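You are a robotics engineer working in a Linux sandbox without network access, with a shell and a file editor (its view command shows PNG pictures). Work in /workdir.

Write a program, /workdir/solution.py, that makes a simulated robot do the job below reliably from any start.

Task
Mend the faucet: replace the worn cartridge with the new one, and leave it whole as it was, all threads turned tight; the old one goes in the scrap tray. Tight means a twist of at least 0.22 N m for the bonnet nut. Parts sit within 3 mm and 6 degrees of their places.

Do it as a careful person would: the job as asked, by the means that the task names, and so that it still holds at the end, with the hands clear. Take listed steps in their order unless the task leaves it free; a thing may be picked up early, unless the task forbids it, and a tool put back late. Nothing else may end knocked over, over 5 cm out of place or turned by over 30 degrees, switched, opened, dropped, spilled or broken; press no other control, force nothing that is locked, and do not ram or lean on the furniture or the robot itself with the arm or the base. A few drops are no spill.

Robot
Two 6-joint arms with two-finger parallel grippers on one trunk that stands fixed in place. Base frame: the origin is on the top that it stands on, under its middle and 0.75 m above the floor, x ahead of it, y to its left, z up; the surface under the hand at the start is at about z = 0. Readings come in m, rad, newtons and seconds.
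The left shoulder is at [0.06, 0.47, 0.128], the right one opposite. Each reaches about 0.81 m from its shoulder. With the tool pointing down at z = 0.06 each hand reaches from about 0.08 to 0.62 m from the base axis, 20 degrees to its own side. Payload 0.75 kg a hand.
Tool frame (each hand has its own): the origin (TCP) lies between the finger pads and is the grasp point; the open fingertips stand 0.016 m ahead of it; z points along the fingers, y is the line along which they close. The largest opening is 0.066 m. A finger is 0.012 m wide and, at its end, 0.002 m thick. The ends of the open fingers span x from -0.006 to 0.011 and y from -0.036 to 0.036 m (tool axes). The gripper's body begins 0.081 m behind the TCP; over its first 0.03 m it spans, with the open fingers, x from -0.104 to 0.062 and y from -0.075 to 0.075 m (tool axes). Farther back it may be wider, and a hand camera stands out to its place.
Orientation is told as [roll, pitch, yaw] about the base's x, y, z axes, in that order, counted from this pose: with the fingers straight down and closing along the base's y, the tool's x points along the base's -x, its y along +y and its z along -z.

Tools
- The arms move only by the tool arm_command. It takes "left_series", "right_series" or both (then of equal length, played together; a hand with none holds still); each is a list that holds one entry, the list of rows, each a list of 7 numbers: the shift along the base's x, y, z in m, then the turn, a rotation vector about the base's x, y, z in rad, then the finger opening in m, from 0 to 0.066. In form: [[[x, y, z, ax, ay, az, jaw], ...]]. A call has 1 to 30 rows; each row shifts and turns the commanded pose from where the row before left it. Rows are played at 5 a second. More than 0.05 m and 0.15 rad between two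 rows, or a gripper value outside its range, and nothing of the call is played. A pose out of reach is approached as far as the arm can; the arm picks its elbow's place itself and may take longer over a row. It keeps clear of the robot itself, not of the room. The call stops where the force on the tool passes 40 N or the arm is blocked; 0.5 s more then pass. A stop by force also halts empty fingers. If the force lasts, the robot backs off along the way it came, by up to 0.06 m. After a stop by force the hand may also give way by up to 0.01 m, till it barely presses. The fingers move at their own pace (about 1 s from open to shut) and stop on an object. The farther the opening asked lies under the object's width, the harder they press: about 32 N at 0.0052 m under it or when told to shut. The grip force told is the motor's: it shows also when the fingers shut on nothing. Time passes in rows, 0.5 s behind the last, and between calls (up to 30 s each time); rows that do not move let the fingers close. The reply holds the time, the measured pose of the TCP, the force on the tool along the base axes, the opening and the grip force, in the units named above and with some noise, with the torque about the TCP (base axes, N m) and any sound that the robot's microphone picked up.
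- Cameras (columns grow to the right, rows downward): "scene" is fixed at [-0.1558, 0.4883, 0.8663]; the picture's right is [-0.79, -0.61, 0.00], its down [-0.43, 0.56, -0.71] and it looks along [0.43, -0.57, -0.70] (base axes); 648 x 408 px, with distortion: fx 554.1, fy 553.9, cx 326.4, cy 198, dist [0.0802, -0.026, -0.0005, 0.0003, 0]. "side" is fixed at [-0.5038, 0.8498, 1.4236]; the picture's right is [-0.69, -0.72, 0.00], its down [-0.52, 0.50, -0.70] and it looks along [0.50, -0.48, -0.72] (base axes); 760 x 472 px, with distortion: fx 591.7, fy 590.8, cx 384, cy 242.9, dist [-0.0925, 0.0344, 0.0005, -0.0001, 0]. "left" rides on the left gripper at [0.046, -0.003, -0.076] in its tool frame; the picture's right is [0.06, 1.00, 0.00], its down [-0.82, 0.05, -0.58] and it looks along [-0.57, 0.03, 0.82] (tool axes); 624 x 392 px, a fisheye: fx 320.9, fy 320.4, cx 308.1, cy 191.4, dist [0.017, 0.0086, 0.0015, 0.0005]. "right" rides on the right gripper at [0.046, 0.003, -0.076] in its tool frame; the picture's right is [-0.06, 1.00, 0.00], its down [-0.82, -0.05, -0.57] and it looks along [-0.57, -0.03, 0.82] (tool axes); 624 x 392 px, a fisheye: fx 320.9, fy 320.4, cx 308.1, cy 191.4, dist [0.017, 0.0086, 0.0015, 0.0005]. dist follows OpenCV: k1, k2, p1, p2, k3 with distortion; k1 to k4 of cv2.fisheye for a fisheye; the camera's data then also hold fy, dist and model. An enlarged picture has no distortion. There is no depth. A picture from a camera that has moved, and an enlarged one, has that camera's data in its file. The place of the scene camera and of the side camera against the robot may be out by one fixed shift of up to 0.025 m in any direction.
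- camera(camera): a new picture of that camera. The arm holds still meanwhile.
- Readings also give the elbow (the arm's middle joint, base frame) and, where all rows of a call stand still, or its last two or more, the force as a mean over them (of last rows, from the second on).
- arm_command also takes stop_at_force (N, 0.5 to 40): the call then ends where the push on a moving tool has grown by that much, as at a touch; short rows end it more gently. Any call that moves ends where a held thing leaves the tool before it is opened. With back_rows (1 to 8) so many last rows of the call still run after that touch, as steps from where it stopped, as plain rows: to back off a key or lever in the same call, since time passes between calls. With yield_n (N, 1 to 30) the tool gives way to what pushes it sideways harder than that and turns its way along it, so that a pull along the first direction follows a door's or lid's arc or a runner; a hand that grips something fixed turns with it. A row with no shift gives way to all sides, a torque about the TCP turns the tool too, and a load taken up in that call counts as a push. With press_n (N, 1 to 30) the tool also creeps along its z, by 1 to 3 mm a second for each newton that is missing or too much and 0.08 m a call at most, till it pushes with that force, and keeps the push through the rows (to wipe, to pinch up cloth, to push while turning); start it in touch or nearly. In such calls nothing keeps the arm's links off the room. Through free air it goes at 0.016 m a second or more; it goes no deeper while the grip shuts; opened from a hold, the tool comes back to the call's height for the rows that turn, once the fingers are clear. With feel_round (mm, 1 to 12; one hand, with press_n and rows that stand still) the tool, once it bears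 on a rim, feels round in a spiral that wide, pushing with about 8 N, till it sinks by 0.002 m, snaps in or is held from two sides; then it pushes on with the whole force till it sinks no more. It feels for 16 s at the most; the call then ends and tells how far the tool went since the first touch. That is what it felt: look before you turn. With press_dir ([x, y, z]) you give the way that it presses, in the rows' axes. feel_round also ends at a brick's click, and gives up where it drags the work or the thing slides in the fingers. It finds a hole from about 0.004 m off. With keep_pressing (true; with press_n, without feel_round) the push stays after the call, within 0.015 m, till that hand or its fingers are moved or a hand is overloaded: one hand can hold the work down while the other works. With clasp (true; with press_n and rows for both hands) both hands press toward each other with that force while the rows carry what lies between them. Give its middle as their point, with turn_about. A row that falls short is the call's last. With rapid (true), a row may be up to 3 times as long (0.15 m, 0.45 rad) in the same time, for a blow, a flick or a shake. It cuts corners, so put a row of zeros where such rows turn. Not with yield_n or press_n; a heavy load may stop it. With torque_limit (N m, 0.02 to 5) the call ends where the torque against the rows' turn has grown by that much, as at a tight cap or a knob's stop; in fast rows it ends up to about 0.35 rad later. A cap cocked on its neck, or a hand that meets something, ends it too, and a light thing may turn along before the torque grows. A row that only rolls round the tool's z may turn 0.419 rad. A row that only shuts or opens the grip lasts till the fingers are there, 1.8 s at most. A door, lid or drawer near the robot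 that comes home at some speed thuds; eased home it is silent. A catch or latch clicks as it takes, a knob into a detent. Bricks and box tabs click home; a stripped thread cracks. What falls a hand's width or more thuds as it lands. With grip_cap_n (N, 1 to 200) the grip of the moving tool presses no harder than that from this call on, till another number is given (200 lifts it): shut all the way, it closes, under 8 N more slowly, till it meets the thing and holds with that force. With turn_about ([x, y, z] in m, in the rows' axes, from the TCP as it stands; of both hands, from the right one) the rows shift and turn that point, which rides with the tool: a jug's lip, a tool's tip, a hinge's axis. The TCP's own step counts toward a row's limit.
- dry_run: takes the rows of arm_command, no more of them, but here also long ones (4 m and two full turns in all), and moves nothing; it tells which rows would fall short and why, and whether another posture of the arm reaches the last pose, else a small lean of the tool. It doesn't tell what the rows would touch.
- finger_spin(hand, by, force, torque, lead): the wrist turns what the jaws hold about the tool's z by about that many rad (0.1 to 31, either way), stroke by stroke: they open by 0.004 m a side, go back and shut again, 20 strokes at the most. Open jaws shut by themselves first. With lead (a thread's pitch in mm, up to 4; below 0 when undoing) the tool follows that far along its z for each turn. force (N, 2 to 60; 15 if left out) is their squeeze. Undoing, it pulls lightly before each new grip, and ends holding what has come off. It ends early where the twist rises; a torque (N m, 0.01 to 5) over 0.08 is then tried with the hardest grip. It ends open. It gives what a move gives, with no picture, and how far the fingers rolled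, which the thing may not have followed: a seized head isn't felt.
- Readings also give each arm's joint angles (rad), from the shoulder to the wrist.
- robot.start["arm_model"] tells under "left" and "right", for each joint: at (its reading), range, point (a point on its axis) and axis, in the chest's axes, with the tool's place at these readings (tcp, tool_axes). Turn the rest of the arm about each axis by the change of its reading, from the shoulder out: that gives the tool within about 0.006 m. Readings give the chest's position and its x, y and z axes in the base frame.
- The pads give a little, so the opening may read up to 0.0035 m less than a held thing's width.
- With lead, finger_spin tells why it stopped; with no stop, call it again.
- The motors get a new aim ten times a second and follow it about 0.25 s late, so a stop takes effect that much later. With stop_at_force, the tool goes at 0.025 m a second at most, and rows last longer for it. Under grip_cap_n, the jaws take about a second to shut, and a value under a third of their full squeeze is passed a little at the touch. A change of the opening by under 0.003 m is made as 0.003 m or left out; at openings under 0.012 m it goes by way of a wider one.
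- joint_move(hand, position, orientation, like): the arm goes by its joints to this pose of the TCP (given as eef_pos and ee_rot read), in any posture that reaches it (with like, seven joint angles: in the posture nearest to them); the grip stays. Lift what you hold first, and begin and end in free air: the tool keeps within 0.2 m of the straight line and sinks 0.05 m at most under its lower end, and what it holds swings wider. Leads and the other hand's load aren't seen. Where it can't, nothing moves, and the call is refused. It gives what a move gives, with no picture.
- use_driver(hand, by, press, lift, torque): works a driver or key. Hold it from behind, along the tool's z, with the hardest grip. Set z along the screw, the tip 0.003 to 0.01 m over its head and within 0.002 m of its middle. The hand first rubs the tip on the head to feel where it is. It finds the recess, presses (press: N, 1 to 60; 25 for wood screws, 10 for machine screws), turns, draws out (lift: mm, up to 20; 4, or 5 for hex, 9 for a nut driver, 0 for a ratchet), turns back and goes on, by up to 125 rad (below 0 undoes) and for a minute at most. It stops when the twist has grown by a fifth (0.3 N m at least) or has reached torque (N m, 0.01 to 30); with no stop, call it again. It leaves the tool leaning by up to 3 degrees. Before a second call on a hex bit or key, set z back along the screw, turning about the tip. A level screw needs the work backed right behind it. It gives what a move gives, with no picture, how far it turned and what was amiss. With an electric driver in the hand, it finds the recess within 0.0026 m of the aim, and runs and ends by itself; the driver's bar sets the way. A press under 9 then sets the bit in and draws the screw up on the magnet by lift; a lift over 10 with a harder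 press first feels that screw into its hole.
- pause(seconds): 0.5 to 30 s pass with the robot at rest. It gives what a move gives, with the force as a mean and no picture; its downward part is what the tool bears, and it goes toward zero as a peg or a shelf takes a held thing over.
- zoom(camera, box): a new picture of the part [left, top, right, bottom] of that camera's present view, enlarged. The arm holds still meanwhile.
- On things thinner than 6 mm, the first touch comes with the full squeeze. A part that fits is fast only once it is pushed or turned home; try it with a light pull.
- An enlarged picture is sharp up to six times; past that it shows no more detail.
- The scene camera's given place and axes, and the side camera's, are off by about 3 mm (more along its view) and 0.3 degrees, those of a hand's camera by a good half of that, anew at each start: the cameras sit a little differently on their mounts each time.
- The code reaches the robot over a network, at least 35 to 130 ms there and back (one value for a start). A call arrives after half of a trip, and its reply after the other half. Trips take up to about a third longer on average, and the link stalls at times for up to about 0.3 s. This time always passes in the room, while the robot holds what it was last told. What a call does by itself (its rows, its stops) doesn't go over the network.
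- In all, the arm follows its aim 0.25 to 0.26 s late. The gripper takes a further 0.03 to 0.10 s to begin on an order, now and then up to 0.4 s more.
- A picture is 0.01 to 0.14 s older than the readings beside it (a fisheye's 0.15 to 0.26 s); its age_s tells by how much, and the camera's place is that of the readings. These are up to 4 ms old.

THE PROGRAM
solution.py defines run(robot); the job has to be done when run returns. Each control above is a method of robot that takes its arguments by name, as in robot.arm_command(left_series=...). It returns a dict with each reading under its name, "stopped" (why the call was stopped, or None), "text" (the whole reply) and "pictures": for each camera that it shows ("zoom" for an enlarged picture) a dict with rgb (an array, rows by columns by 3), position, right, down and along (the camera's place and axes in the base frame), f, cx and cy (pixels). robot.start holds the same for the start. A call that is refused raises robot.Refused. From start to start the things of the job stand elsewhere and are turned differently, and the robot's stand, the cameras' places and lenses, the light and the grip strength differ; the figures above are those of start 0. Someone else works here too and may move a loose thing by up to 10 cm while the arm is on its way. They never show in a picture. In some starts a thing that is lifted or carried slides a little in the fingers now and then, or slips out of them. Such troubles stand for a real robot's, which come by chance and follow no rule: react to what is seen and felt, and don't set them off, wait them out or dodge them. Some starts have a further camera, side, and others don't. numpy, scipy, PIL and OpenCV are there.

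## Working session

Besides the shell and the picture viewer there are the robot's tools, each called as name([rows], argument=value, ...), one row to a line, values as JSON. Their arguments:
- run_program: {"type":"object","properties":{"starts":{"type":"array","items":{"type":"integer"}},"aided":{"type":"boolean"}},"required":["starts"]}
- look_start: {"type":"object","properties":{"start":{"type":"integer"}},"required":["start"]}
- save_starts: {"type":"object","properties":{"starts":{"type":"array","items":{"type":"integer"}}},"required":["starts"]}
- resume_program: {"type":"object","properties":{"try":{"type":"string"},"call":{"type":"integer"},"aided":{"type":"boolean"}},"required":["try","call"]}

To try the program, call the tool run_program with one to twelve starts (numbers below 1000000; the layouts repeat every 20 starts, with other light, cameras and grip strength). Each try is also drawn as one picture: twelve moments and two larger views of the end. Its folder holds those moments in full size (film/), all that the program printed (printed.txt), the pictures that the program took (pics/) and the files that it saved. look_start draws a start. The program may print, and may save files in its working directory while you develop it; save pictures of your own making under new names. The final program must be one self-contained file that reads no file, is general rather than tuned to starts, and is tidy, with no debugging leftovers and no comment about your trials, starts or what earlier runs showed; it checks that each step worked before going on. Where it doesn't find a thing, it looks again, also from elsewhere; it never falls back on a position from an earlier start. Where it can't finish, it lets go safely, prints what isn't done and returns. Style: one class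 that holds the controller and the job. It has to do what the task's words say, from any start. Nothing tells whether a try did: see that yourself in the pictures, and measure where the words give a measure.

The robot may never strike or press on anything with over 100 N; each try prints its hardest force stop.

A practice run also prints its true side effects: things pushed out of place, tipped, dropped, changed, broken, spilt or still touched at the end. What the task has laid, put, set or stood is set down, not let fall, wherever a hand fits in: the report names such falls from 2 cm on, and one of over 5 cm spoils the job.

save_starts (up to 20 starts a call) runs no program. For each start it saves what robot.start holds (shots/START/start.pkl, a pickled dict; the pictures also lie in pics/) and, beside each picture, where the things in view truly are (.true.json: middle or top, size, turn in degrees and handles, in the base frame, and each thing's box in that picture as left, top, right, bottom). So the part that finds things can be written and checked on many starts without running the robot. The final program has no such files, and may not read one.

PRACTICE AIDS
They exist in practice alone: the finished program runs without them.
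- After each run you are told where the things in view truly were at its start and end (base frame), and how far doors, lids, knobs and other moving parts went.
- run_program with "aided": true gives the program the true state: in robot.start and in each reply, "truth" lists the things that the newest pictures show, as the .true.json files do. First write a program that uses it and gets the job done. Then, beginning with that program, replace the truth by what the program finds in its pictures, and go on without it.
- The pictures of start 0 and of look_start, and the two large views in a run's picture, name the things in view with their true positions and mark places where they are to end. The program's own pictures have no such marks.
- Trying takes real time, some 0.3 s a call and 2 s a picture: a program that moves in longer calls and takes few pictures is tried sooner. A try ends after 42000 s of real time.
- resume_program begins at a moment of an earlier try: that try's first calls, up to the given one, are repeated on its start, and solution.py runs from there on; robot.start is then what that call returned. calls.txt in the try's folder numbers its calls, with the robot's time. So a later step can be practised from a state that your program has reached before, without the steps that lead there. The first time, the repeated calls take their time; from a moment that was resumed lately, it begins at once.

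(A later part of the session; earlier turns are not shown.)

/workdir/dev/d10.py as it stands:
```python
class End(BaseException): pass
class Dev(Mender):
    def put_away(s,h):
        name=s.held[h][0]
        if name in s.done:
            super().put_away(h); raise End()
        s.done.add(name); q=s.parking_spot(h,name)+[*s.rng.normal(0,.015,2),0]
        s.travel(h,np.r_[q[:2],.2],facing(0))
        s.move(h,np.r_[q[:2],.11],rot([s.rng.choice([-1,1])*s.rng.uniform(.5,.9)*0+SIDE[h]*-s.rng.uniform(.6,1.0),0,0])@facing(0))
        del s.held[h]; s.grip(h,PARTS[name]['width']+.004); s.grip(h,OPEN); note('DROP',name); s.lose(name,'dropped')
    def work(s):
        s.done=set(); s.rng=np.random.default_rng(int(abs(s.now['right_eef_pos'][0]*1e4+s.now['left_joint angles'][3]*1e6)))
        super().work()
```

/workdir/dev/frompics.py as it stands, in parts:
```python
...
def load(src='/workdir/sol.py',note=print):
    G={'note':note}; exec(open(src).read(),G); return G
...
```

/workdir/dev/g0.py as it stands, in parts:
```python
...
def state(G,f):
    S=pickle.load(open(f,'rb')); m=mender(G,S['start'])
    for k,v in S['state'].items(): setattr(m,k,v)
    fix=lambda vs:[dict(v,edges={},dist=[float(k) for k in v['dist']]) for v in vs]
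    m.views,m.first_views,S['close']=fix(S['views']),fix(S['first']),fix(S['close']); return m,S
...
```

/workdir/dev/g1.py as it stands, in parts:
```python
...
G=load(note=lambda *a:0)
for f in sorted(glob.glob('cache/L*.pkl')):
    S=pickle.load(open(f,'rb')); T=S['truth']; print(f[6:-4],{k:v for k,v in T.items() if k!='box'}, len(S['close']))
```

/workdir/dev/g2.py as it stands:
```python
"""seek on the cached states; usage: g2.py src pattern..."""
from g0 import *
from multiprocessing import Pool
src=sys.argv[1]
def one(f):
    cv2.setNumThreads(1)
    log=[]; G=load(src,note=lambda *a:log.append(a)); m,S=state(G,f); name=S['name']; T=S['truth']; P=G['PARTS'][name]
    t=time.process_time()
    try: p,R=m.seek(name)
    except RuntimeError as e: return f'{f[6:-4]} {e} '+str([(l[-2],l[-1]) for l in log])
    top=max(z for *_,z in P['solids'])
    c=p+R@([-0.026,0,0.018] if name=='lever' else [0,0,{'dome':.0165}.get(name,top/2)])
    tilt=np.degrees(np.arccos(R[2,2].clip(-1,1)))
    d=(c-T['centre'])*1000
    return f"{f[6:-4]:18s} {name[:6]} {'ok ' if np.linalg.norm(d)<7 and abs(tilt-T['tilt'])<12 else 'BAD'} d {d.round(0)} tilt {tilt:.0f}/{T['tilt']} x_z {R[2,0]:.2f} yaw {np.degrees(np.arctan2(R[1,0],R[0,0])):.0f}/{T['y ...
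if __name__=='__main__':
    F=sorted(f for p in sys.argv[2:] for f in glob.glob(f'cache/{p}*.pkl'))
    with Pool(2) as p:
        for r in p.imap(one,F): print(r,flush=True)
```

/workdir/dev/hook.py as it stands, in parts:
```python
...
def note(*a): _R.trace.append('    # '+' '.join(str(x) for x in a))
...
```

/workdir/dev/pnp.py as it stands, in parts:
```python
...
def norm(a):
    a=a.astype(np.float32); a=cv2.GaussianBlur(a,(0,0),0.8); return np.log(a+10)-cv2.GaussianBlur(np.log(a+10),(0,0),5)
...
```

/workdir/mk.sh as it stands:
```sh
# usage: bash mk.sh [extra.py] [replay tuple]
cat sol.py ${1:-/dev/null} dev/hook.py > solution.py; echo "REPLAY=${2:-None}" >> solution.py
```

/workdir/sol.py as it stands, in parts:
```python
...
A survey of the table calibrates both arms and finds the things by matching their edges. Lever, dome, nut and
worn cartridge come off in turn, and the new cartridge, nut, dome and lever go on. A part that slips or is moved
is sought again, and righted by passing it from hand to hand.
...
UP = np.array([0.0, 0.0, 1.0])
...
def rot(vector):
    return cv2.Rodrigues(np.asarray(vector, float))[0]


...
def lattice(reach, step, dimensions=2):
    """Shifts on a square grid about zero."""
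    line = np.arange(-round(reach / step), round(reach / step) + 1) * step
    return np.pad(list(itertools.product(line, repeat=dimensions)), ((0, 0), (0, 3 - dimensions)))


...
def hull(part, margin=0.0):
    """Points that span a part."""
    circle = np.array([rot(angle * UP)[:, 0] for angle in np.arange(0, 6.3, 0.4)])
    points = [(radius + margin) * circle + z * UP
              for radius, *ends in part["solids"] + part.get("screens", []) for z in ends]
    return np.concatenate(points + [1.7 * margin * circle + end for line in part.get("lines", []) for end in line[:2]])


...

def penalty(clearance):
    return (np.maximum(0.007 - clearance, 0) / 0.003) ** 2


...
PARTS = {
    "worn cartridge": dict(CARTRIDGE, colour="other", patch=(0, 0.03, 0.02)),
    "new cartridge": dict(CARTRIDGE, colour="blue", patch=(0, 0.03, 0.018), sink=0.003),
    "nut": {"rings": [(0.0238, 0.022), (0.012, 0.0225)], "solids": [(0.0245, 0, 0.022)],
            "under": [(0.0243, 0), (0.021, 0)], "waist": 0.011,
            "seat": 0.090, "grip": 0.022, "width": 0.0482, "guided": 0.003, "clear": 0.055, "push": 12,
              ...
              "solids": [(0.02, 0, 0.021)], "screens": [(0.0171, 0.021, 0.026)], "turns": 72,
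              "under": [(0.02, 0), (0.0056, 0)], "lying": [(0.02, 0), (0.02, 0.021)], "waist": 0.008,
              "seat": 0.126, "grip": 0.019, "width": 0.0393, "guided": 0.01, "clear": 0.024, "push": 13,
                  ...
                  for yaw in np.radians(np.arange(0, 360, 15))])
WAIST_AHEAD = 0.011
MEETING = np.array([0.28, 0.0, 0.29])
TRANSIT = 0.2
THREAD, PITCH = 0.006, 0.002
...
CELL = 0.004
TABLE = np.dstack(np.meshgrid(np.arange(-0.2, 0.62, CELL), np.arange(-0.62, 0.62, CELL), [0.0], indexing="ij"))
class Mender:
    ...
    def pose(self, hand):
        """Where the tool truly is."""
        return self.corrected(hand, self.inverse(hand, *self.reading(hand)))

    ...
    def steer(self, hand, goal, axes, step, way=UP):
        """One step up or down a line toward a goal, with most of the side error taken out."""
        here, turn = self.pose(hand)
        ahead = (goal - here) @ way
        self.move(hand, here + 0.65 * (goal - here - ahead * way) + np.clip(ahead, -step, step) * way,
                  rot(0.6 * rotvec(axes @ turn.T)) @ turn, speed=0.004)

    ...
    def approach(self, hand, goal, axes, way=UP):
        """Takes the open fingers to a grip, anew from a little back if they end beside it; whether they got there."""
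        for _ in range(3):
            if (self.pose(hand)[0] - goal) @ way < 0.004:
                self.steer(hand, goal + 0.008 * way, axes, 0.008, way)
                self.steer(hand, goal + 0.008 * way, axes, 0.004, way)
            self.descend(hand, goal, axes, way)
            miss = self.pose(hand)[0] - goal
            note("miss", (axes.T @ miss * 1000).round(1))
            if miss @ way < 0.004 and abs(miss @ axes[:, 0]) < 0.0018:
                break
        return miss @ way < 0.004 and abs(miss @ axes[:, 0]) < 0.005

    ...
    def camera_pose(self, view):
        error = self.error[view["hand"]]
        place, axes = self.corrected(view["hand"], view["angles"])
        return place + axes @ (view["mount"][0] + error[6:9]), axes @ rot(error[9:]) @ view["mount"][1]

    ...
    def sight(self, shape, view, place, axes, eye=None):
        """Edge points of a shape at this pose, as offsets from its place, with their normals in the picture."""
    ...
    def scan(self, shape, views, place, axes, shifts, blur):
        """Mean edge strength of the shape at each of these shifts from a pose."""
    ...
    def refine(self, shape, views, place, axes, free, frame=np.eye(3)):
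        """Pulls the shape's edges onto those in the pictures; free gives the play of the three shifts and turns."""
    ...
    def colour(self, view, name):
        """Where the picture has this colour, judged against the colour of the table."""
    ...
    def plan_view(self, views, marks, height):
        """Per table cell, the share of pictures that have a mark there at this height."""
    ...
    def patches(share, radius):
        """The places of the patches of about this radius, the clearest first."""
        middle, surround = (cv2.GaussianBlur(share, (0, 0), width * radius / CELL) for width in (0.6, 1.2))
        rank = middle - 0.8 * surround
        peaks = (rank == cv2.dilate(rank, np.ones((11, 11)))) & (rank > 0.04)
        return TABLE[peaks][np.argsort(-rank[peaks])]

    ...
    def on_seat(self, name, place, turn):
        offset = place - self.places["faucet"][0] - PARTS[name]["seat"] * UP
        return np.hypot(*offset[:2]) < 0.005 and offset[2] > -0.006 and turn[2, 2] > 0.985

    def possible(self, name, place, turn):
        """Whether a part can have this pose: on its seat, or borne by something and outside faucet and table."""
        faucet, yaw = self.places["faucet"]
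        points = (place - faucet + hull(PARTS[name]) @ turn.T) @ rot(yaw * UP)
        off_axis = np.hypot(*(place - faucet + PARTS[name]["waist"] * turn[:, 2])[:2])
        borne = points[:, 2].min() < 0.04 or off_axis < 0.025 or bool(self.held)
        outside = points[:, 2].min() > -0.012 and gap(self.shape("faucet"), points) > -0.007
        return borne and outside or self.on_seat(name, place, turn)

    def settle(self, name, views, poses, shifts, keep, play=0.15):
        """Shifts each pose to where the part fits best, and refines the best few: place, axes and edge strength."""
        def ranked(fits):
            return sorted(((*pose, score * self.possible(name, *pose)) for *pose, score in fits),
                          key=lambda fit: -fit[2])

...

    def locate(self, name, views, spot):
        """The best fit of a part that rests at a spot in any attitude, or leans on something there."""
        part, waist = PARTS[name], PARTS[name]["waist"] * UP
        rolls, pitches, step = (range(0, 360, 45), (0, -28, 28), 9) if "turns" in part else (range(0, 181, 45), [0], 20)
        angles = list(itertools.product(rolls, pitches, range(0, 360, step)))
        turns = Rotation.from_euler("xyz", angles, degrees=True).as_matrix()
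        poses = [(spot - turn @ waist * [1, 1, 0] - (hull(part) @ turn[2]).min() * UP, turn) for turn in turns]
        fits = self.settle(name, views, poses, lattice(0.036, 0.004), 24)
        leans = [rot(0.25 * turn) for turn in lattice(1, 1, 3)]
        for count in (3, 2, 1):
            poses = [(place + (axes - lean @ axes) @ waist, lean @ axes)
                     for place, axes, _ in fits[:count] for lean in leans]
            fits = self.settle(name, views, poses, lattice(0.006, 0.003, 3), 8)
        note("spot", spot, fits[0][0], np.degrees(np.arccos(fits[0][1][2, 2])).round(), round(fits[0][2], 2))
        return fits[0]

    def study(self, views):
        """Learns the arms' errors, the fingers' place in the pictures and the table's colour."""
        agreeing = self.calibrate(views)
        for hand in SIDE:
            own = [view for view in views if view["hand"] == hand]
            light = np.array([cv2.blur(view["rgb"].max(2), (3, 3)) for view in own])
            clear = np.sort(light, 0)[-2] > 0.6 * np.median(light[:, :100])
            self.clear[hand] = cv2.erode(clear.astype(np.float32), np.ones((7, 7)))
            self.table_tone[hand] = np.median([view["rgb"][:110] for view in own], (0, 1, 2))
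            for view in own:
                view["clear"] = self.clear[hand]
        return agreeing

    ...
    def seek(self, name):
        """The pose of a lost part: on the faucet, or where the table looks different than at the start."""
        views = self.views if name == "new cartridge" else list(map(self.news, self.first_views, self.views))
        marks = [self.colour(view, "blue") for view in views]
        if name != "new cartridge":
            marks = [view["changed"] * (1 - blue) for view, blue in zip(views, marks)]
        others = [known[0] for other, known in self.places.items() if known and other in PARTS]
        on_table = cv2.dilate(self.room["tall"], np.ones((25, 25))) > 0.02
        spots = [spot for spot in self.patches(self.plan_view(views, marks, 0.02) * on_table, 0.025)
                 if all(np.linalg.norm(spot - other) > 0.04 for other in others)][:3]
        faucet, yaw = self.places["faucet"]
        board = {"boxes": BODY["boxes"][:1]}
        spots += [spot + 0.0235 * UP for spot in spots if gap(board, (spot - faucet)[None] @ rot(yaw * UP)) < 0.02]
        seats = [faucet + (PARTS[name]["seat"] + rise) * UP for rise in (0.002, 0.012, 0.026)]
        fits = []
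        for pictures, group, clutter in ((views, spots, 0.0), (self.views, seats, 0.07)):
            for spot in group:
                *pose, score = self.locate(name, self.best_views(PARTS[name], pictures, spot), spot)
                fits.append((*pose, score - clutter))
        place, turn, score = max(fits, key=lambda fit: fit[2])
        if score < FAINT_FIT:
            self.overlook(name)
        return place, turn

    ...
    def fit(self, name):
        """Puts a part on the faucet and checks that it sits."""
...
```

View /tmp/a.png

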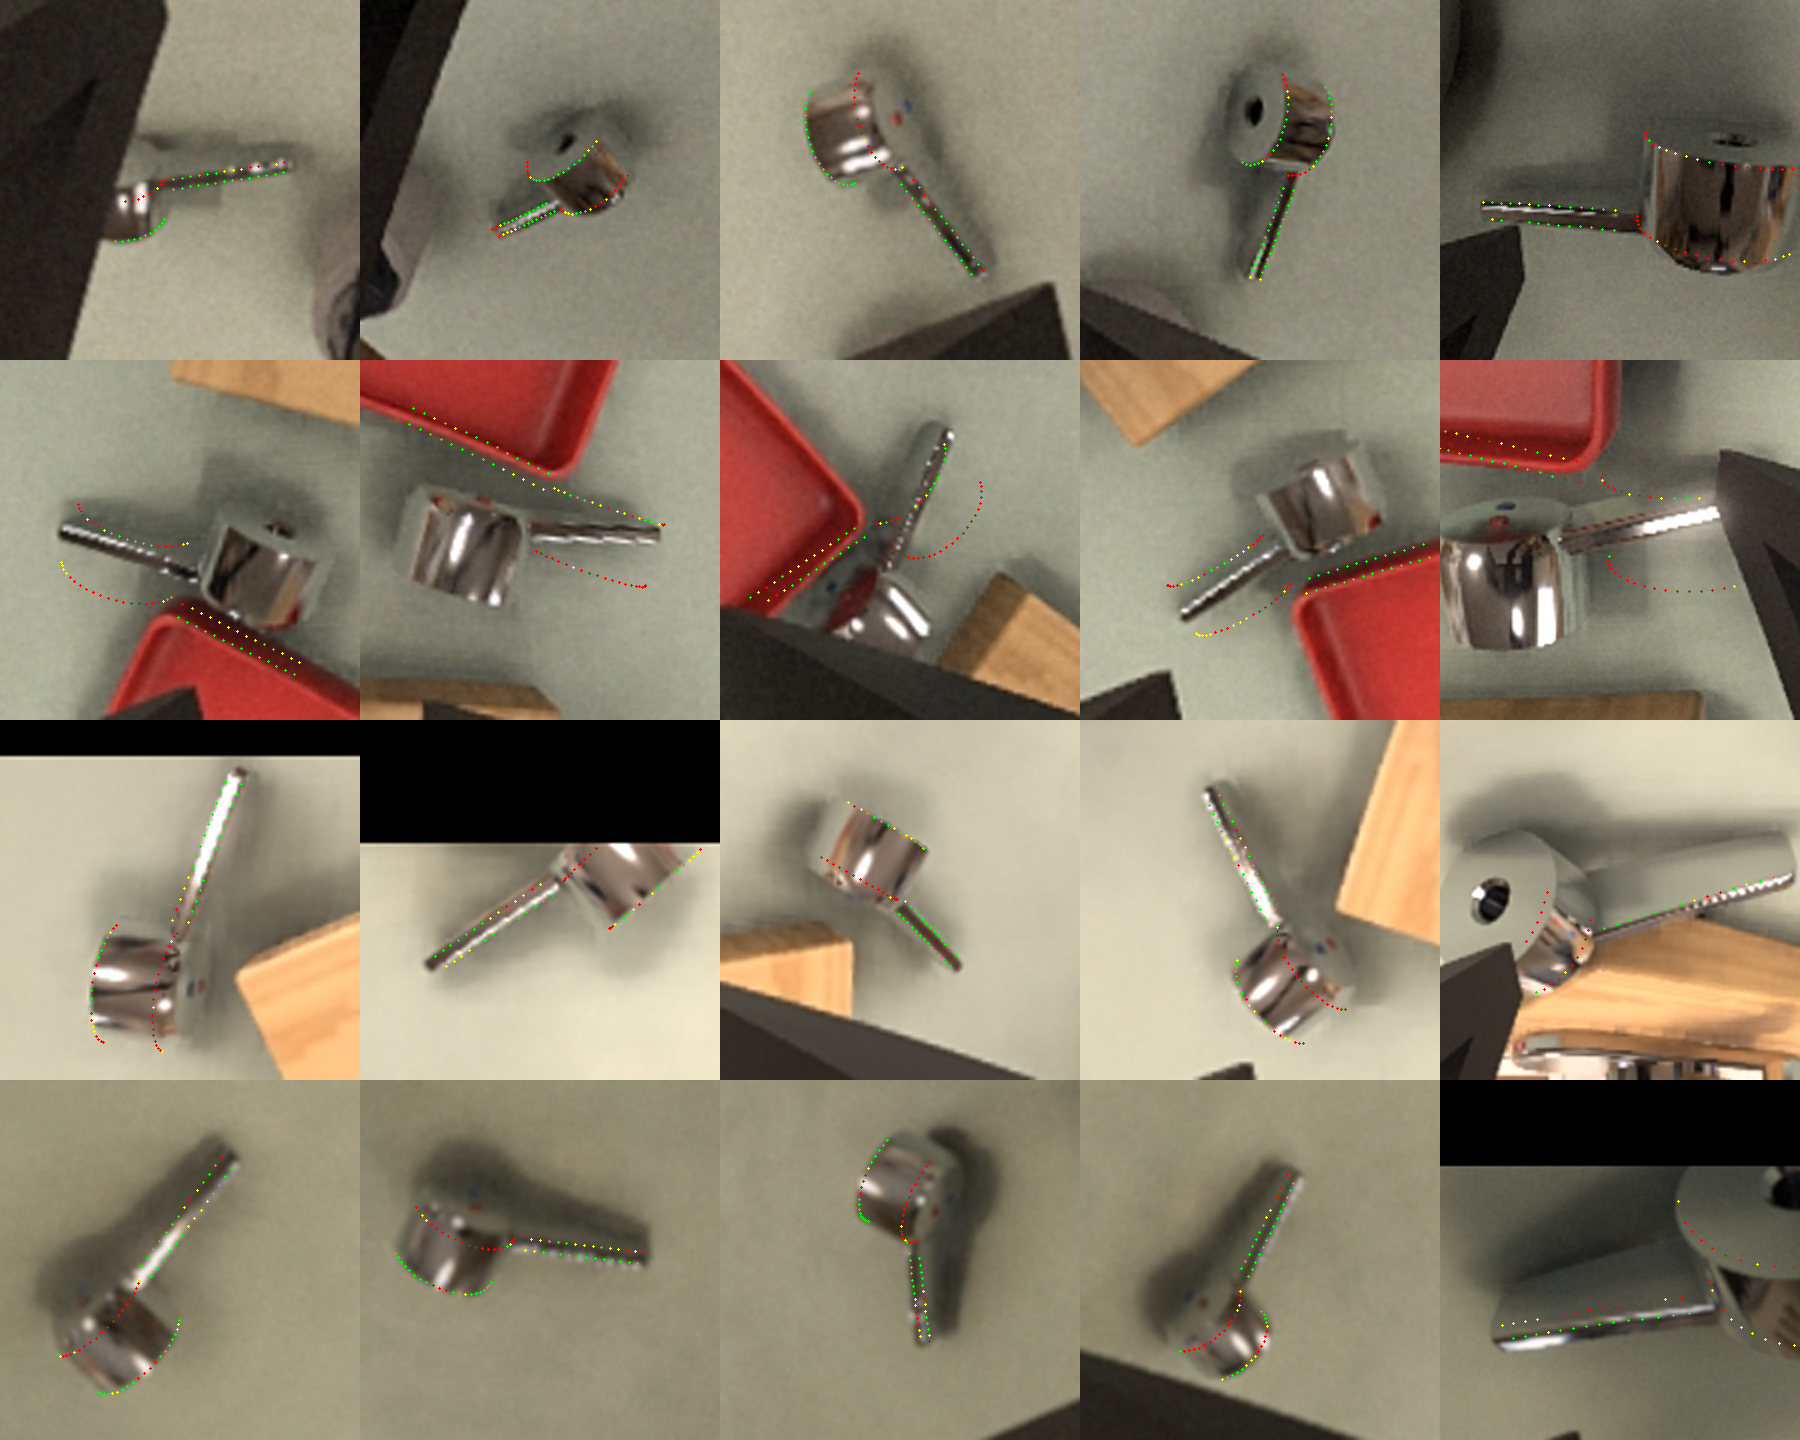

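```bash
cd /workdir/dev && cat > g4.py <<'E'
"""on-side levers: tune the lying model"""
from g0 import *
import itertools
G=load(note=lambda *a:0); globals().update({k:G[k] for k in 'PARTS TABLE CELL UP Rotation lattice rot hull Mender'.split()})
P=PARTS['lever']; P['lying']=[(.02,0),(.0178,.0258)]; D=[]
for f,s,fl in (('L030_start100_0',90,0),('L034_start101_0',90,0),('L034_start106_0',-90,180),('L034_start107_0',90,0),('L030_start100_1',90,0),('L034_start106_1',-90,180)):
    m,S=state(G,f'cache/{f}.pkl'); T=S['truth']; c=np.array(T['centre'])
    V=sorted(m.views,key=lambda view:-len(m.sight(P,view,c,np.eye(3))[0])/np.linalg.norm(m.camera_pose(view)[0]-c))[:7]
    R=Rotation.from_euler('xyz',[s,-10,T['yaw']+fl],degrees=True).as_matrix(); p=c-R@[-.026,0,.018]
    sh=lattice(.014,.002,3); sh=sh[abs(sh[:,2])<.009]; sc=m.scan(P,V,p,R,sh,1); p,R,score=m.refine(P,V,p+sh[sc.argmax()],R,[.003]*3+[.05]*3)
    print(f,round(score,2),p,(p+R@[-.026,0,.018]-c)*1000,R[2]); D.append((m,V,p,R))
def ev(shape): return np.mean([m.scan(shape,V,p,R,np.zeros((1,3)),.7)[0] for m,V,p,R in D])
B={k:P[k] for k in('solids',)}
print('ring1');print(np.array([[ev(dict(B,lying=[(r,z)])) for z in np.arange(-.002,.0021,.001)] for r in np.arange(.0198,.022,.0005)]))
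print('ring2');print(np.array([[ev(dict(B,lying=[(r,z)])) for z in np.arange(.021,.0285,.001)] for r in np.arange(.016,.0211,.001)]))
for root in (.025,.0198):
    print('line',root);print(np.array([[ev(dict(B,lying=[],lines=[((-.022,(.0096+dy)*y,root+dz),(-.07,(.0065+dy)*y,root+.009+dz)) for y in(1,-1)])) for dz in np.arange(-.002,.0021,.0005)] for dy in np.arange(-.001,.0021,.001)]))
E
python3 g4.py
```

```text
L030_start100_0 0.4 [ 0.1372 -0.0163  0.0179] [ 1.452  -1.6    -1.0725] [ 0.1371  0.9903 -0.0214]
L034_start101_0 0.26 [ 0.2154 -0.1486  0.0189] [ 3.266   0.8488 -0.0587] [0.1585 0.9873 0.0097]
L034_start106_0 0.26 [ 0.1639 -0.1896  0.0179] [-0.6845 -2.2773 -1.0201] [ 0.1597 -0.9871  0.0115]
L034_start107_0 0.27 [ 0.0178 -0.1332  0.0185] [ 9.2962  4.3909 -0.4859] [0.1651 0.9861 0.0175]
L030_start100_1 0.4 [ 0.1371 -0.0163  0.018 ] [ 1.3927 -1.6206 -0.9877] [ 0.1387  0.9901 -0.0195]
L034_start106_1 0.27 [ 0.1639 -0.1888  0.0174] [-0.6401 -2.5202 -2.0349] [ 0.1751 -0.9846  0.0039]
ring1
[[0.2056 0.2723 0.2597 0.1651 0.0571]
 [0.1918 0.2599 0.2581 0.1721 0.0687]
 [0.1715 0.238  0.2442 0.1704 0.0707]
 [0.1502 0.2066 0.2186 0.1631 0.0758]
 [0.1265 0.1713 0.1855 0.147  0.0764]]
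ring2
[[-0.0446 -0.0349 -0.0134  0.0315  0.0931  0.1545  0.1725  0.1496]
 [-0.0522 -0.0433 -0.0223  0.0298  0.1004  0.1655  0.1848  0.1494]
 [-0.0572 -0.0502 -0.0006  0.038   0.0874  0.1418  0.1615  0.1309]
 [-0.0669 -0.0025  0.0187  0.0351  0.0644  0.0994  0.1158  0.1043]
 [-0.0305  0.0013  0.0171  0.0244  0.0381  0.0581  0.074   0.0777]
 [-0.0324 -0.0076  0.0071  0.0101  0.0148  0.0296  0.0444  0.0552]]
line 0.025
[[0.2631 0.2826 0.303  0.3111 0.2999 0.273  0.2387 0.2062 0.181 ]
 [0.2621 0.2788 0.3003 0.3124 0.3074 0.2845 0.2513 0.2137 0.1796]
 [0.2767 0.281  0.2907 0.2985 0.2961 0.2783 0.2491 0.2141 0.178 ]
 [0.2987 0.2886 0.283  0.2796 0.2733 0.259  0.2337 0.203  0.1717]]
line 0.0198
[[0.2231 0.2629 0.2928 0.3116 0.3188 0.3161 0.3067 0.291  0.2715]
 [0.1876 0.2327 0.2753 0.3102 0.3336 0.3395 0.3288 0.3076 0.2818]
 [0.1538 0.1947 0.242  0.2869 0.3219 0.3405 0.3394 0.3246 0.3048]
 [0.1343 0.163  0.203  0.2482 0.2881 0.3164 0.3309 0.3336 0.3281]]
```

```bash
cd /workdir && python3 - <<'E'
s=open('sol.py').read()
def rep(a,b):
    global s
    assert s.count(a)==1,(a,s.count(a)); s=s.replace(a,b)
rep('"lying": [(0.02, 0), (0.02, 0.021)]','"lying": [(0.02, 0), (0.0171, 0.0272)]')
rep('''    def possible(self, name, place, turn):
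        """Whether a part can have this pose: on its seat, or borne by something and outside faucet and table."""
''','''    def credit(self, name, place, turn):
        """How likely a pose is: nil if afloat or inside faucet or table, and less if the part has to lean."""
''')
rep('''        return borne and outside or self.on_seat(name, place, turn)
''','''        on_side = abs(turn[2, 2]) < 0.12 and ("lying" not in PARTS[name] or abs(turn[2, 0] - DROOP) < 0.1)
        rests = on_side or abs(turn[2, 2]) > 0.99 or self.held
        return (borne and outside or self.on_seat(name, place, turn)) * (1.0 if rests else 0.75)
''')
rep('score * self.possible(name, *pose)','score * self.credit(name, *pose)')
rep('''        rolls, pitches, step = (range(0, 360, 45), (0, -28, 28), 9) if "turns" in part else (range(0, 181, 45), [0], 20)
        angles = list(itertools.product(rolls, pitches, range(0, 360, step)))
        turns = Rotation.from_euler("xyz", angles, degrees=True).as_matrix()
''','''        if "lying" in part:
            angles = [(roll, pitch - DROOP * np.sin(roll) ** 2, yaw) for roll in np.arange(8) * np.pi / 4
                      for pitch in (0, -0.5, 0.5) for yaw in np.radians(np.arange(0, 360, 9))]
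        else:
            angles = np.radians(list(itertools.product(range(0, 181, 45), [0], range(0, 360, 20))))
        turns = Rotation.from_euler("xyz", angles).as_matrix()
''')
rep('''WAIST_AHEAD = 0.011
''','''WAIST_AHEAD = 0.011
DROOP = 0.17  # of the handle, when the lever lies on its side
''')
open('sol.py','w').write(s)
E
cd dev; sed -i 's/np.linalg.norm(d)<7/np.linalg.norm(d)<13/' g2.py; export OMP_NUM_THREADS=1 OPENBLAS_NUM_THREADS=1; time python3 g2.py ../sol.py L030 L034_start101 L034_start106 L034_start107 L029_start74
```

```text
L029_start74_0     lever BAD d [ 5.  0. -6.] tilt 96/47 x_z 0.22 yaw -44/-132.0 43s 97:0.19 86:0.09 126:0.06 96:0.20 99:0.07 84:0.07 85:0.13 90:0.13 79:0.14
L029_start74_1     lever BAD d [11. -4. -6.] tilt 93/47 x_z 0.22 yaw -45/-132.0 34s 93:0.21 91:0.17 104:0.12 87:0.16 127:0.14 55:0.12 88:0.13
L030_start100_0    lever ok  d [ 1. -1. -1.] tilt 92/90 x_z 0.13 yaw 4/2 33s 92:0.40 74:0.03 60:0.11 106:0.10 96:0.15 91:0.12 89:0.18
L030_start100_1    lever ok  d [ 1. -1. -1.] tilt 92/90 x_z 0.13 yaw 4/2 32s 92:0.40 111:0.07 92:0.19 102:0.11 107:0.15 122:0.13 90:0.14
L034_start101_0    lever ok  d [ 3.  0. -3.] tilt 90/90 x_z 0.16 yaw 20/19.0 30s 90:0.26 110:0.23 130:0.08 87:0.15 126:0.13 150:0.13
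L034_start101_1    lever BAD d [146. -46.  -7.] tilt 97/90 x_z 0.12 yaw 97/19.0 29s 97:0.30 116:0.25 93:0.24 80:0.10 89:0.11 150:0.13
L034_start106_0    lever ok  d [-1. -3. -4.] tilt 88/90 x_z 0.27 yaw -56/123.0 40s 88:0.29 116:0.04 148:0.08 80:0.08 91:0.12 95:0.14 93:0.14 7:0.12
L034_start106_1    lever ok  d [-1. -3. -4.] tilt 90/90 x_z 0.25 yaw -57/123.0 41s 90:0.27 151:0.08 145:0.04 93:0.10 93:0.07 90:0.13 173:0.13 95:0.12
L034_start107_0    lever ok  d [ 9.  5. -2.] tilt 85/90 x_z 0.25 yaw 53/54.0 45s 85:0.26 63:0.07 125:0.08 106:0.07 133:0.11 129:0.12 28:0.13 54:0.16
L034_start107_1    lever ok  d [10.  5. -2.] tilt 85/90 x_z 0.27 yaw 51/53.0 44s 85:0.25 61:0.07 127:0.08 86:0.06 132:0.11 92:0.13 131:0.13 55:0.16
real	3m11.024s
user	6m10.887s
sys	0m0.949s
```

```bash
cd /workdir/dev && cat > g5.py <<'E'
from g0 import *
G=load(note=lambda *a:0); globals().update({k:G[k] for k in 'PARTS TABLE CELL UP'.split()})
for f in sorted(glob.glob('cache/L*.pkl')+glob.glob('cache/024*.pkl')):
    m,S=state(G,f); name=S['name']; c=np.array(S['truth']['centre'])
    if name=='new cartridge': continue
    views=list(map(m.news,m.first_views,m.views)); out=[]
    for cols in (['blue'],['blue','red'],['blue','red','table']):
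        pv=m.plan_view(views,[v['changed']*(1-np.max([m.colour(v,k) for k in cols],0)) for v in views],.02)*(cv2.dilate(m.room["tall"], np.ones((25, 25))) > 0.02)
        others=[k[0] for o,k in m.places.items() if k and o in PARTS]
        sp=[s for s in m.patches(pv,.025) if all(np.linalg.norm(s-o)>.04 for o in others)][:4]
        mid,sur=(cv2.GaussianBlur(pv,(0,0),w*.025/CELL) for w in(.6,1.2)); r=mid-.8*sur
        out.append(' '.join(f"{np.linalg.norm((s-c)[:2])*1000:3.0f}:{r[tuple(np.round((s-TABLE[0,0])[:2]/CELL).astype(int))]:.2f}" for s in sp).ljust(36))
    print(f[6:-4].ljust(16),name[:6].ljust(6),'|'.join(out),flush=True)
E
python3 g5.py
```

```text
024_start0_0     dome    10:0.36  96:0.34 172:0.10 189:0.08 | 10:0.36  96:0.34 172:0.10 189:0.08 |  6:0.34 168:0.10 182:0.08          
024_start0_1     nut      4:0.46 248:0.34 177:0.09 101:0.07 |  4:0.46 248:0.34 177:0.09 101:0.07 |  5:0.42 171:0.08 108:0.07          
024_start0_2     worn c   7:0.41 212:0.34 238:0.09 293:0.09 |  7:0.41 212:0.34 238:0.09 293:0.09 | 12:0.40 264:0.09 238:0.09          
024_start16_0    dome    46:0.46 283:0.11 359:0.10 428:0.08 | 46:0.45 283:0.11 359:0.10 428:0.08 | 46:0.43 280:0.11 359:0.10 424:0.08 
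024_start16_1    nut      2:0.42 238:0.10 311:0.09 382:0.08 |  2:0.42 238:0.10 311:0.09 382:0.08 |  2:0.40 241:0.10 311:0.09 379:0.09 
024_start16_2    worn c   9:0.44 364:0.12 258:0.11 340:0.10 |  9:0.44 364:0.12 258:0.11 340:0.10 |  7:0.42 364:0.12 258:0.11 381:0.11 
024_start3_0     dome    30:0.34  24:0.30 363:0.12 329:0.09 | 30:0.34  24:0.30 363:0.12 329:0.09 | 22:0.33 363:0.12 333:0.09 289:0.08 
024_start9_0     dome     6:0.45 200:0.12 234:0.06 181:0.05 |  6:0.45 200:0.12 234:0.06 181:0.05 |  5:0.44 196:0.11 181:0.05 258:0.04 
024_start9_1     nut     14:0.48 376:0.10 345:0.06 317:0.05 | 14:0.48 376:0.10 345:0.06 317:0.05 | 10:0.47 372:0.10 319:0.05 249:0.04 
024_start9_2     worn c 400:0.13 386:0.06 425:0.06          |400:0.13 386:0.06 425:0.06          |398:0.13 246:0.05 379:0.05          
L029_start66_0   lever   60:0.37 185:0.31  12:0.30 193:0.09 | 51:0.31  12:0.30 151:0.13 193:0.09 | 16:0.26 143:0.10 193:0.09 126:0.07 
L029_start74_0   lever   22:0.37 142:0.07 143:0.04          | 22:0.37 142:0.07 143:0.04          | 30:0.33 142:0.07                   
L029_start74_1   lever   18:0.36 528:0.17 734:0.14 396:0.12 | 18:0.36 528:0.17 734:0.14 396:0.12 | 22:0.32 734:0.14 389:0.09 362:0.09 
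L029_start77_0   lever   39:0.29 152:0.07 172:0.06 100:0.05 | 39:0.29 152:0.07 172:0.06 100:0.05 | 11:0.22 152:0.07 169:0.04          
L029_start82_0   lever   32:0.43 130:0.06                   | 32:0.43 130:0.06                   | 30:0.37 130:0.06 112:0.05          
L029_start82_1   lever   14:0.41 146:0.06 276:0.05          | 14:0.40 146:0.06 276:0.05          | 18:0.31 141:0.06 276:0.05          
L029_start83_0   lever   36:0.39 170:0.06 178:0.06 240:0.06 | 36:0.39 170:0.06 178:0.06 240:0.06 | 32:0.36 170:0.07 183:0.06          
L030_start100_0  lever   26:0.40 262:0.38 306:0.09 163:0.08 | 26:0.40 262:0.38 306:0.09 163:0.08 |262:0.30  26:0.24 301:0.09 174:0.07 
L030_start100_1  lever   22:0.40 262:0.38 306:0.09 163:0.08 | 22:0.40 262:0.38 306:0.09 163:0.08 |265:0.30  26:0.24 301:0.08 178:0.07 
L034_start100_0  lever   17:0.43 415:0.07 308:0.05 394:0.05 | 13:0.42 415:0.07 308:0.05 394:0.05 | 18:0.34 415:0.07 310:0.05          
L034_start101_0  lever   19:0.31 144:0.25 279:0.07 109:0.04 | 18:0.31 279:0.07 151:0.06 109:0.04 | 19:0.27  90:0.04 112:0.04          
L034_start101_1  lever  129:0.32 167:0.31  28:0.30  66:0.29 | 18:0.30  74:0.28  78:0.14 279:0.07 | 21:0.24  77:0.08  90:0.04 112:0.04 
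L034_start103_0  lever   20:0.42 246:0.07 286:0.06 235:0.06 | 20:0.42 246:0.07 286:0.06 236:0.06 | 11:0.34 246:0.07 233:0.07 231:0.06 
L034_start105_0  lever   26:0.36 179:0.06 222:0.05          | 26:0.36 179:0.06 222:0.05          | 23:0.32 179:0.05                   
L034_start106_0  lever   22:0.43 138:0.08 168:0.08          | 22:0.43 138:0.08 168:0.08          | 21:0.32 138:0.09 168:0.08          
L034_start106_1  lever   23:0.43 168:0.08 137:0.08          | 23:0.43 168:0.08 137:0.08 179:0.04 | 23:0.30 137:0.09 164:0.08          
L034_start107_0  lever   33:0.42 269:0.06 238:0.05 284:0.04 | 33:0.42 269:0.06 238:0.05 284:0.04 | 29:0.21 265:0.05 250:0.05          
L034_start107_1  lever   32:0.42 270:0.06 238:0.05 283:0.04 | 32:0.42 270:0.06 238:0.05 283:0.04 | 32:0.21 249:0.05 266:0.05          
```

```bash
cd /workdir && python3 - <<'E'
s=open('sol.py').read()
def rep(a,b):
    global s
    assert s.count(a)==1,(a,s.count(a)); s=s.replace(a,b)
rep('''    def credit(self, name, place, turn):
        """How likely a pose is: nil if afloat or inside faucet or table, and less if the part has to lean."""
''','''    def possible(self, name, place, turn):
        """Whether a part can have this pose: on its seat, or borne by something and outside faucet and table."""
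''')
rep('''        on_side = abs(turn[2, 2]) < 0.12 and ("lying" not in PARTS[name] or abs(turn[2, 0] - DROOP) < 0.1)
        rests = on_side or abs(turn[2, 2]) > 0.99 or self.held
        return (borne and outside or self.on_seat(name, place, turn)) * (1.0 if rests else 0.75)
''','''        return borne and outside or self.on_seat(name, place, turn)
''')
rep('score * self.credit(name, *pose)','score * self.possible(name, *pose)')
a=s.index('    def locate('); b=s.index('    def study(')
s=s[:a]+'''    def locate(self, name, views, spot):
        """The best fit of a part at a spot; an attitude in which it has to lean on something counts less."""
        part, waist, lever = PARTS[name], PARTS[name]["waist"] * UP, name == "lever"
        leans, found = [rot(0.25 * turn) for turn in lattice(1, 1, 3)], []
        for roll in np.radians(np.arange(0, 360 if lever else 181, 45)):
            pitches = np.array([0, -0.5, 0.5]) - DROOP * np.sin(roll) ** 2 if lever else [0]
            angles = itertools.product([roll], pitches, np.radians(np.arange(0, 360, 9 if lever else 20)))
            turns = Rotation.from_euler("xyz", list(angles)).as_matrix()
            poses = [(spot - turn @ waist * [1, 1, 0] - (hull(part) @ turn[2]).min() * UP, turn) for turn in turns]
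            fits = self.settle(name, views, poses, lattice(0.036, 0.004), 5)
            found.append(fits[0])
            for count in (2, 1):
                poses = [(place + (axes - lean @ axes) @ waist, lean @ axes)
                         for place, axes, _ in fits[:count] for lean in leans]
                fits = self.settle(name, views, poses, lattice(0.006, 0.003, 3), 4)
            found.append(fits[0])
        found = [(place, axes, score * (1.0 if rests(name, axes[2]) else 0.75)) for place, axes, score in found]
        note("spot", spot, [(round(np.degrees(np.arccos(f[1][2, 2]))), round(float(f[2]), 2)) for f in found], np.degrees(np.arccos(max(found, key=lambda fit: fit[2])[1][2, 2])), max(f[2] for f in found))
        return max(found, key=lambda fit: fit[2])

'''+s[b:]
rep('''def penalty(clearance):''','''def rests(name, up):
    """Whether a part rests by itself on the flat when this, in its own axes, is the way up."""
    return abs(up[2]) > 0.99 or abs(up[2]) < 0.12 and (name != "lever" or abs(up[0] - DROOP) < 0.11)


def penalty(clearance):''')
rep('''            marks = [view["changed"] * (1 - blue) for view, blue in zip(views, marks)]
''','''            marks = [view["changed"] * (1 - np.max([blue, self.colour(view, "red"), self.colour(view, "table")], 0))
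                     for view, blue in zip(views, marks)]
''')
rep("for other in others)][:3]","for other in others)][:2]")
open('sol.py','w').write(s)
E
cd dev; export OMP_NUM_THREADS=1 OPENBLAS_NUM_THREADS=1; time python3 g2.py ../sol.py L030_start100_0 L034_start101 L034_start106_0 L034_start107_0 L029_start74 L034_start105
```

```text
L029_start74_0     lever ok  d [ 9.  1. -0.] tilt 45/47 x_z 0.57 yaw -22/-132.0 44s 89:0.14 93:0.10 45:0.25 53:0.10 109:0.14 90:0.13 155:0.13
L029_start74_1     lever ok  d [10.  1. -1.] tilt 45/47 x_z 0.57 yaw -22/-132.0 38s 78:0.17 42:0.14 45:0.18 59:0.15 58:0.12 91:0.12
L030_start100_0    lever ok  d [ 1. -1. -1.] tilt 92/90 x_z 0.13 yaw 4/2 32s 75:0.09 92:0.40 63:0.14 63:0.15 93:0.20
L034_start101_0    lever ok  d [ 4.  1. -1.] tilt 90/90 x_z 0.20 yaw 21/19.0 33s 90:0.27 85:0.04 131:0.13 95:0.12 151:0.12
L034_start101_1    lever ok  d [ 5.  3. -0.] tilt 93/90 x_z 0.18 yaw 21/19.0 35s 93:0.28 93:0.25 92:0.13 120:0.11 150:0.13
L034_start105_0    lever ok  d [-1. -4. -1.] tilt 11/10 x_z -0.16 yaw -117/152.0 49s 11:0.34 57:0.09 10:0.34 105:0.12 48:0.14 107:0.16 94:0.19
L034_start106_0    lever ok  d [-0. -3. -3.] tilt 87/90 x_z 0.25 yaw -56/123.0 50s 88:0.29 94:0.08 87:0.31 85:0.08 85:0.17 175:0.13 48:0.14
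L034_start107_0    lever ok  d [ 9.  5. -2.] tilt 85/90 x_z 0.20 yaw 55/54.0 41s 85:0.29 65:0.07 62:0.07 132:0.13 135:0.13 128:0.14
real	2m48.948s
user	5m23.507s
sys	0m0.848s
```

```bash
cd /workdir && python3 - <<'E'
s=open('sol.py').read()
def rep(a,b):
    global s
    assert s.count(a)==1,(a,s.count(a)); s=s.replace(a,b)
rep('''        for _ in range(3):
            if (self.pose(hand)[0] - goal) @ way < 0.004:
                self.steer(hand, goal + 0.008 * way, axes, 0.008, way)
                self.steer(hand, goal + 0.008 * way, axes, 0.004, way)
''','''        for count in range(3):
            left = (self.pose(hand)[0] - goal) @ way
            for step in (0.008, 0.004) if count or left < 0.004 else ():
                self.steer(hand, goal + (max(left, 0.0) + 0.008) * way, axes, step, way)
''')
open('sol.py','w').write(s)
E
cd dev; export OMP_NUM_THREADS=1 OPENBLAS_NUM_THREADS=1; time python3 g2.py ../sol.py 024 L029_start6 L029_start77 L029_start8 L034_start100 L034_start103 L034_start106_1 L034_start107_1
```

```text
024_start0_0       dome ok  d [ 2.  1. -0.] tilt 131/134 x_z -0.03 yaw 94/-104.0 14s 131:0.31 93:0.10 100:0.09 2:0.18 173:0.21 178:0.11
024_start0_1       nut ok  d [ 2.  2. -2.] tilt 177/180 x_z 0.05 yaw 180/29.0 13s 177:0.49 1:0.08 104:0.11 174:0.17 2:0.14 66:0.14
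024_start0_2       worn c ok  d [ 2. -1. -3.] tilt 90/90 x_z 0.65 yaw -43/-44.0 20s 90:0.35 1:0.00 84:0.06 3:0.11 92:0.12 91:0.09
024_start16_0      dome BAD d [ 43.   8. -14.] tilt 179/92 x_z 0.01 yaw 20/-78.0 14s 179:0.42 173:0.09 95:0.10 6:0.19 8:0.18 94:0.11
024_start16_1      nut ok  d [-1.  1. -0.] tilt 179/180 x_z -0.02 yaw -40/120.0 13s 179:0.51 176:0.06 91:0.13 2:0.16 2:0.14 94:0.16
024_start16_2      worn c ok  d [-2.  1. -1.] tilt 91/90 x_z 0.00 yaw -59/121.0 20s 91:0.28 3:0.03 173:0.07 117:0.10 136:0.10 168:0.12
024_start3_0       dome BAD d [-11.  -1.  -6.] tilt 175/0 x_z 0.01 yaw 25/-80.0 13s 175:0.31 6:0.06 9:0.00 5:0.15 19:0.14 87:0.11
024_start9_0       dome ok  d [ 5.  2. -4.] tilt 179/180 x_z -0.00 yaw -146/155.0 13s 179:0.45 173:0.12 95:0.09 5:0.20 170:0.15 157:0.12
024_start9_1       nut ok  d [ 6.  2. -2.] tilt 5/0 x_z 0.05 yaw 136/-156.0 13s 5:0.53 178:0.10 89:0.09 26:0.12 157:0.15 96:0.15
024_start9_2       worn c BAD d [401.  97. 755.] tilt 138/90 x_z -0.01 yaw 60/110.0 23s 138:0.18 41:0.14 124:0.15 165:0.18 118:0.17 139:0.14 134:0.12
L029_start66_0     lever ok  d [-3. -4. -0.] tilt 0/0 x_z -0.00 yaw -29/-118.0 35s 0:0.42 119:0.24 94:0.13 176:0.13 4:0.12
L029_start77_0     lever ok  d [-7. -3. -5.] tilt 174/175 x_z -0.09 yaw 111/-156.0 41s 174:0.41 95:0.08 89:0.08 92:0.14 90:0.17 88:0.15
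L029_start82_0     lever ok  d [ 3. -0. -3.] tilt 175/175 x_z -0.09 yaw 71/161.0 41s 175:0.35 124:0.10 96:0.11 83:0.18 79:0.15 57:0.13
L029_start82_1     lever ok  d [ 3.  1. -1.] tilt 1/0 x_z -0.00 yaw 93/3.0 41s 1:0.41 91:0.11 127:0.12 83:0.21 50:0.16 55:0.16
L029_start83_0     lever ok  d [-11.   2.  -2.] tilt 174/175 x_z -0.11 yaw -177/-87.0 43s 174:0.42 104:0.09 95:0.10 28:0.14 29:0.14 148:0.14
L034_start100_0    lever ok  d [-2. -1.  0.] tilt 1/0 x_z -0.02 yaw -97/173.0 33s 1:0.45 90:0.10 64:0.14 122:0.13 88:0.15
L034_start103_0    lever ok  d [-11.   1.  -3.] tilt 175/175 x_z -0.09 yaw -9/81.0 41s 175:0.43 110:0.09 97:0.14 38:0.15 93:0.19 107:0.12
L034_start106_1    lever ok  d [-0. -4. -4.] tilt 89/90 x_z 0.26 yaw -56/123.0 42s 89:0.28 74:0.05 89:0.07 2:0.14 174:0.14 125:0.12
L034_start107_1    lever ok  d [10.  5. -2.] tilt 86/90 x_z 0.23 yaw 53/53.0 40s 86:0.25 133:0.12 48:0.11 46:0.14 131:0.13 55:0.14
real	4m27.155s
user	8m30.668s
sys	0m1.869s
```

```bash
cd /workdir/dev; export OMP_NUM_THREADS=1 OPENBLAS_NUM_THREADS=1; python3 g2.py sol_v7.py 024_start16_0 024_start3_0 024_start9_2; python3 g0.py cache/024_start16_0.pkl cache/024_start3_0.pkl | cut -c1-100
```

```text
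024_start16_0      dome BAD d [ 43.   8. -14.] tilt 179/92 x_z -0.01 yaw -106/-78.0 12s 179:0.42 170:0.09 180:0.11 95:0.12 124:0.00 7:0.20 8:0.18 96:0.12
024_start3_0       dome BAD d [-13.   0.  -4.] tilt 3/0 x_z -0.03 yaw 75/-80.0 10s 3:0.35 3:0.31 39:0.00 111:0.00 169:0.16 157:0.00 136:0.12
024_start9_2       worn c BAD d [404.  96. 752.] tilt 137/90 x_z -0.36 yaw 84/110.0 15s 137:0.25 105:0.00 110:0.03 138:0.25 136:0.00 109:0.15 138:0.18
cache/024_start16_0.pkl [ 0.142 -0.338  0.03 ] [[0.18800000000000033, -0.33199999999999974], [0.1120
cache/024_start3_0.pkl [0.027 0.337 0.017] [[0.12000000000000027, 0.18400000000000072], [0.056000000
```

View /tmp/a.png

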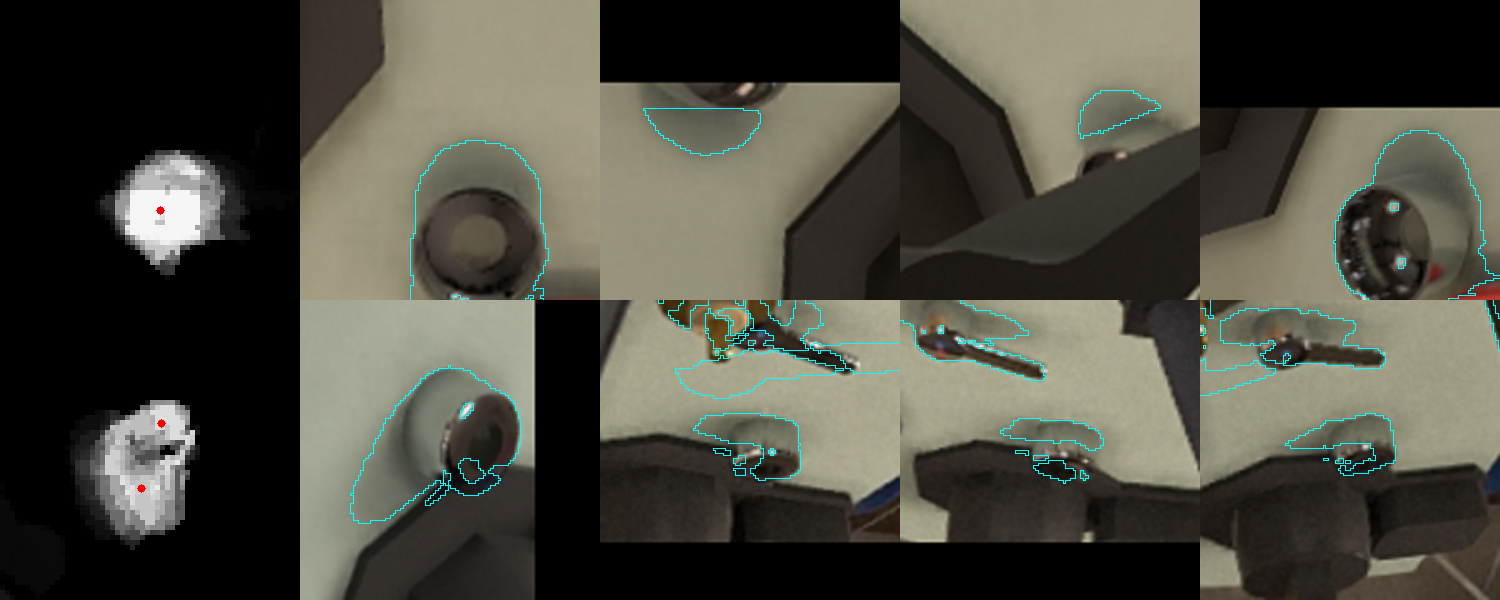

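```bash
cd /workdir; bash mk.sh dev/d10.py; python3 -c "import ast;ast.parse(open('solution.py').read())"; cat dev/rec.sh
```

```text
# summary of recoveries in a run
for r in "$@"; do echo == $r; grep -E '#|cam' /workdir/runs/$r/out.txt | python3 -c "
import sys,re
L=[l.rstrip() for l in sys.stdin]; on=False; name=''; last=''; spots=[]
for l in L:
    if 'TROUBLE' in l:
        on=True; m=re.search(r'the (lever|dome|nut|worn|new)',l); name=m.group(1) if m else name
    if ' cam ' in l:
        t=[x for x in l.split('|') if x.startswith(name+' ')]
        if t: last=l.split()[0]+' '+t[0]
        continue
    if '# spot' in l: spots.append((float(l.split()[-1]),l.split('] ',1)[1])); continue
    if spots: spots.sort(reverse=True); print('  best',spots[0][1],'next',[s[0] for s in spots[1:3]],'TRUE',last); spots=[]
    if on and not re.search('# (stock|park|faucet|miss|scrap)',l) or 'Error' in l or 'DROP' in l: print(l[4:150], last if re.search('along|hold',l) else '')
    if '# set' in l: on=False
"; done
```

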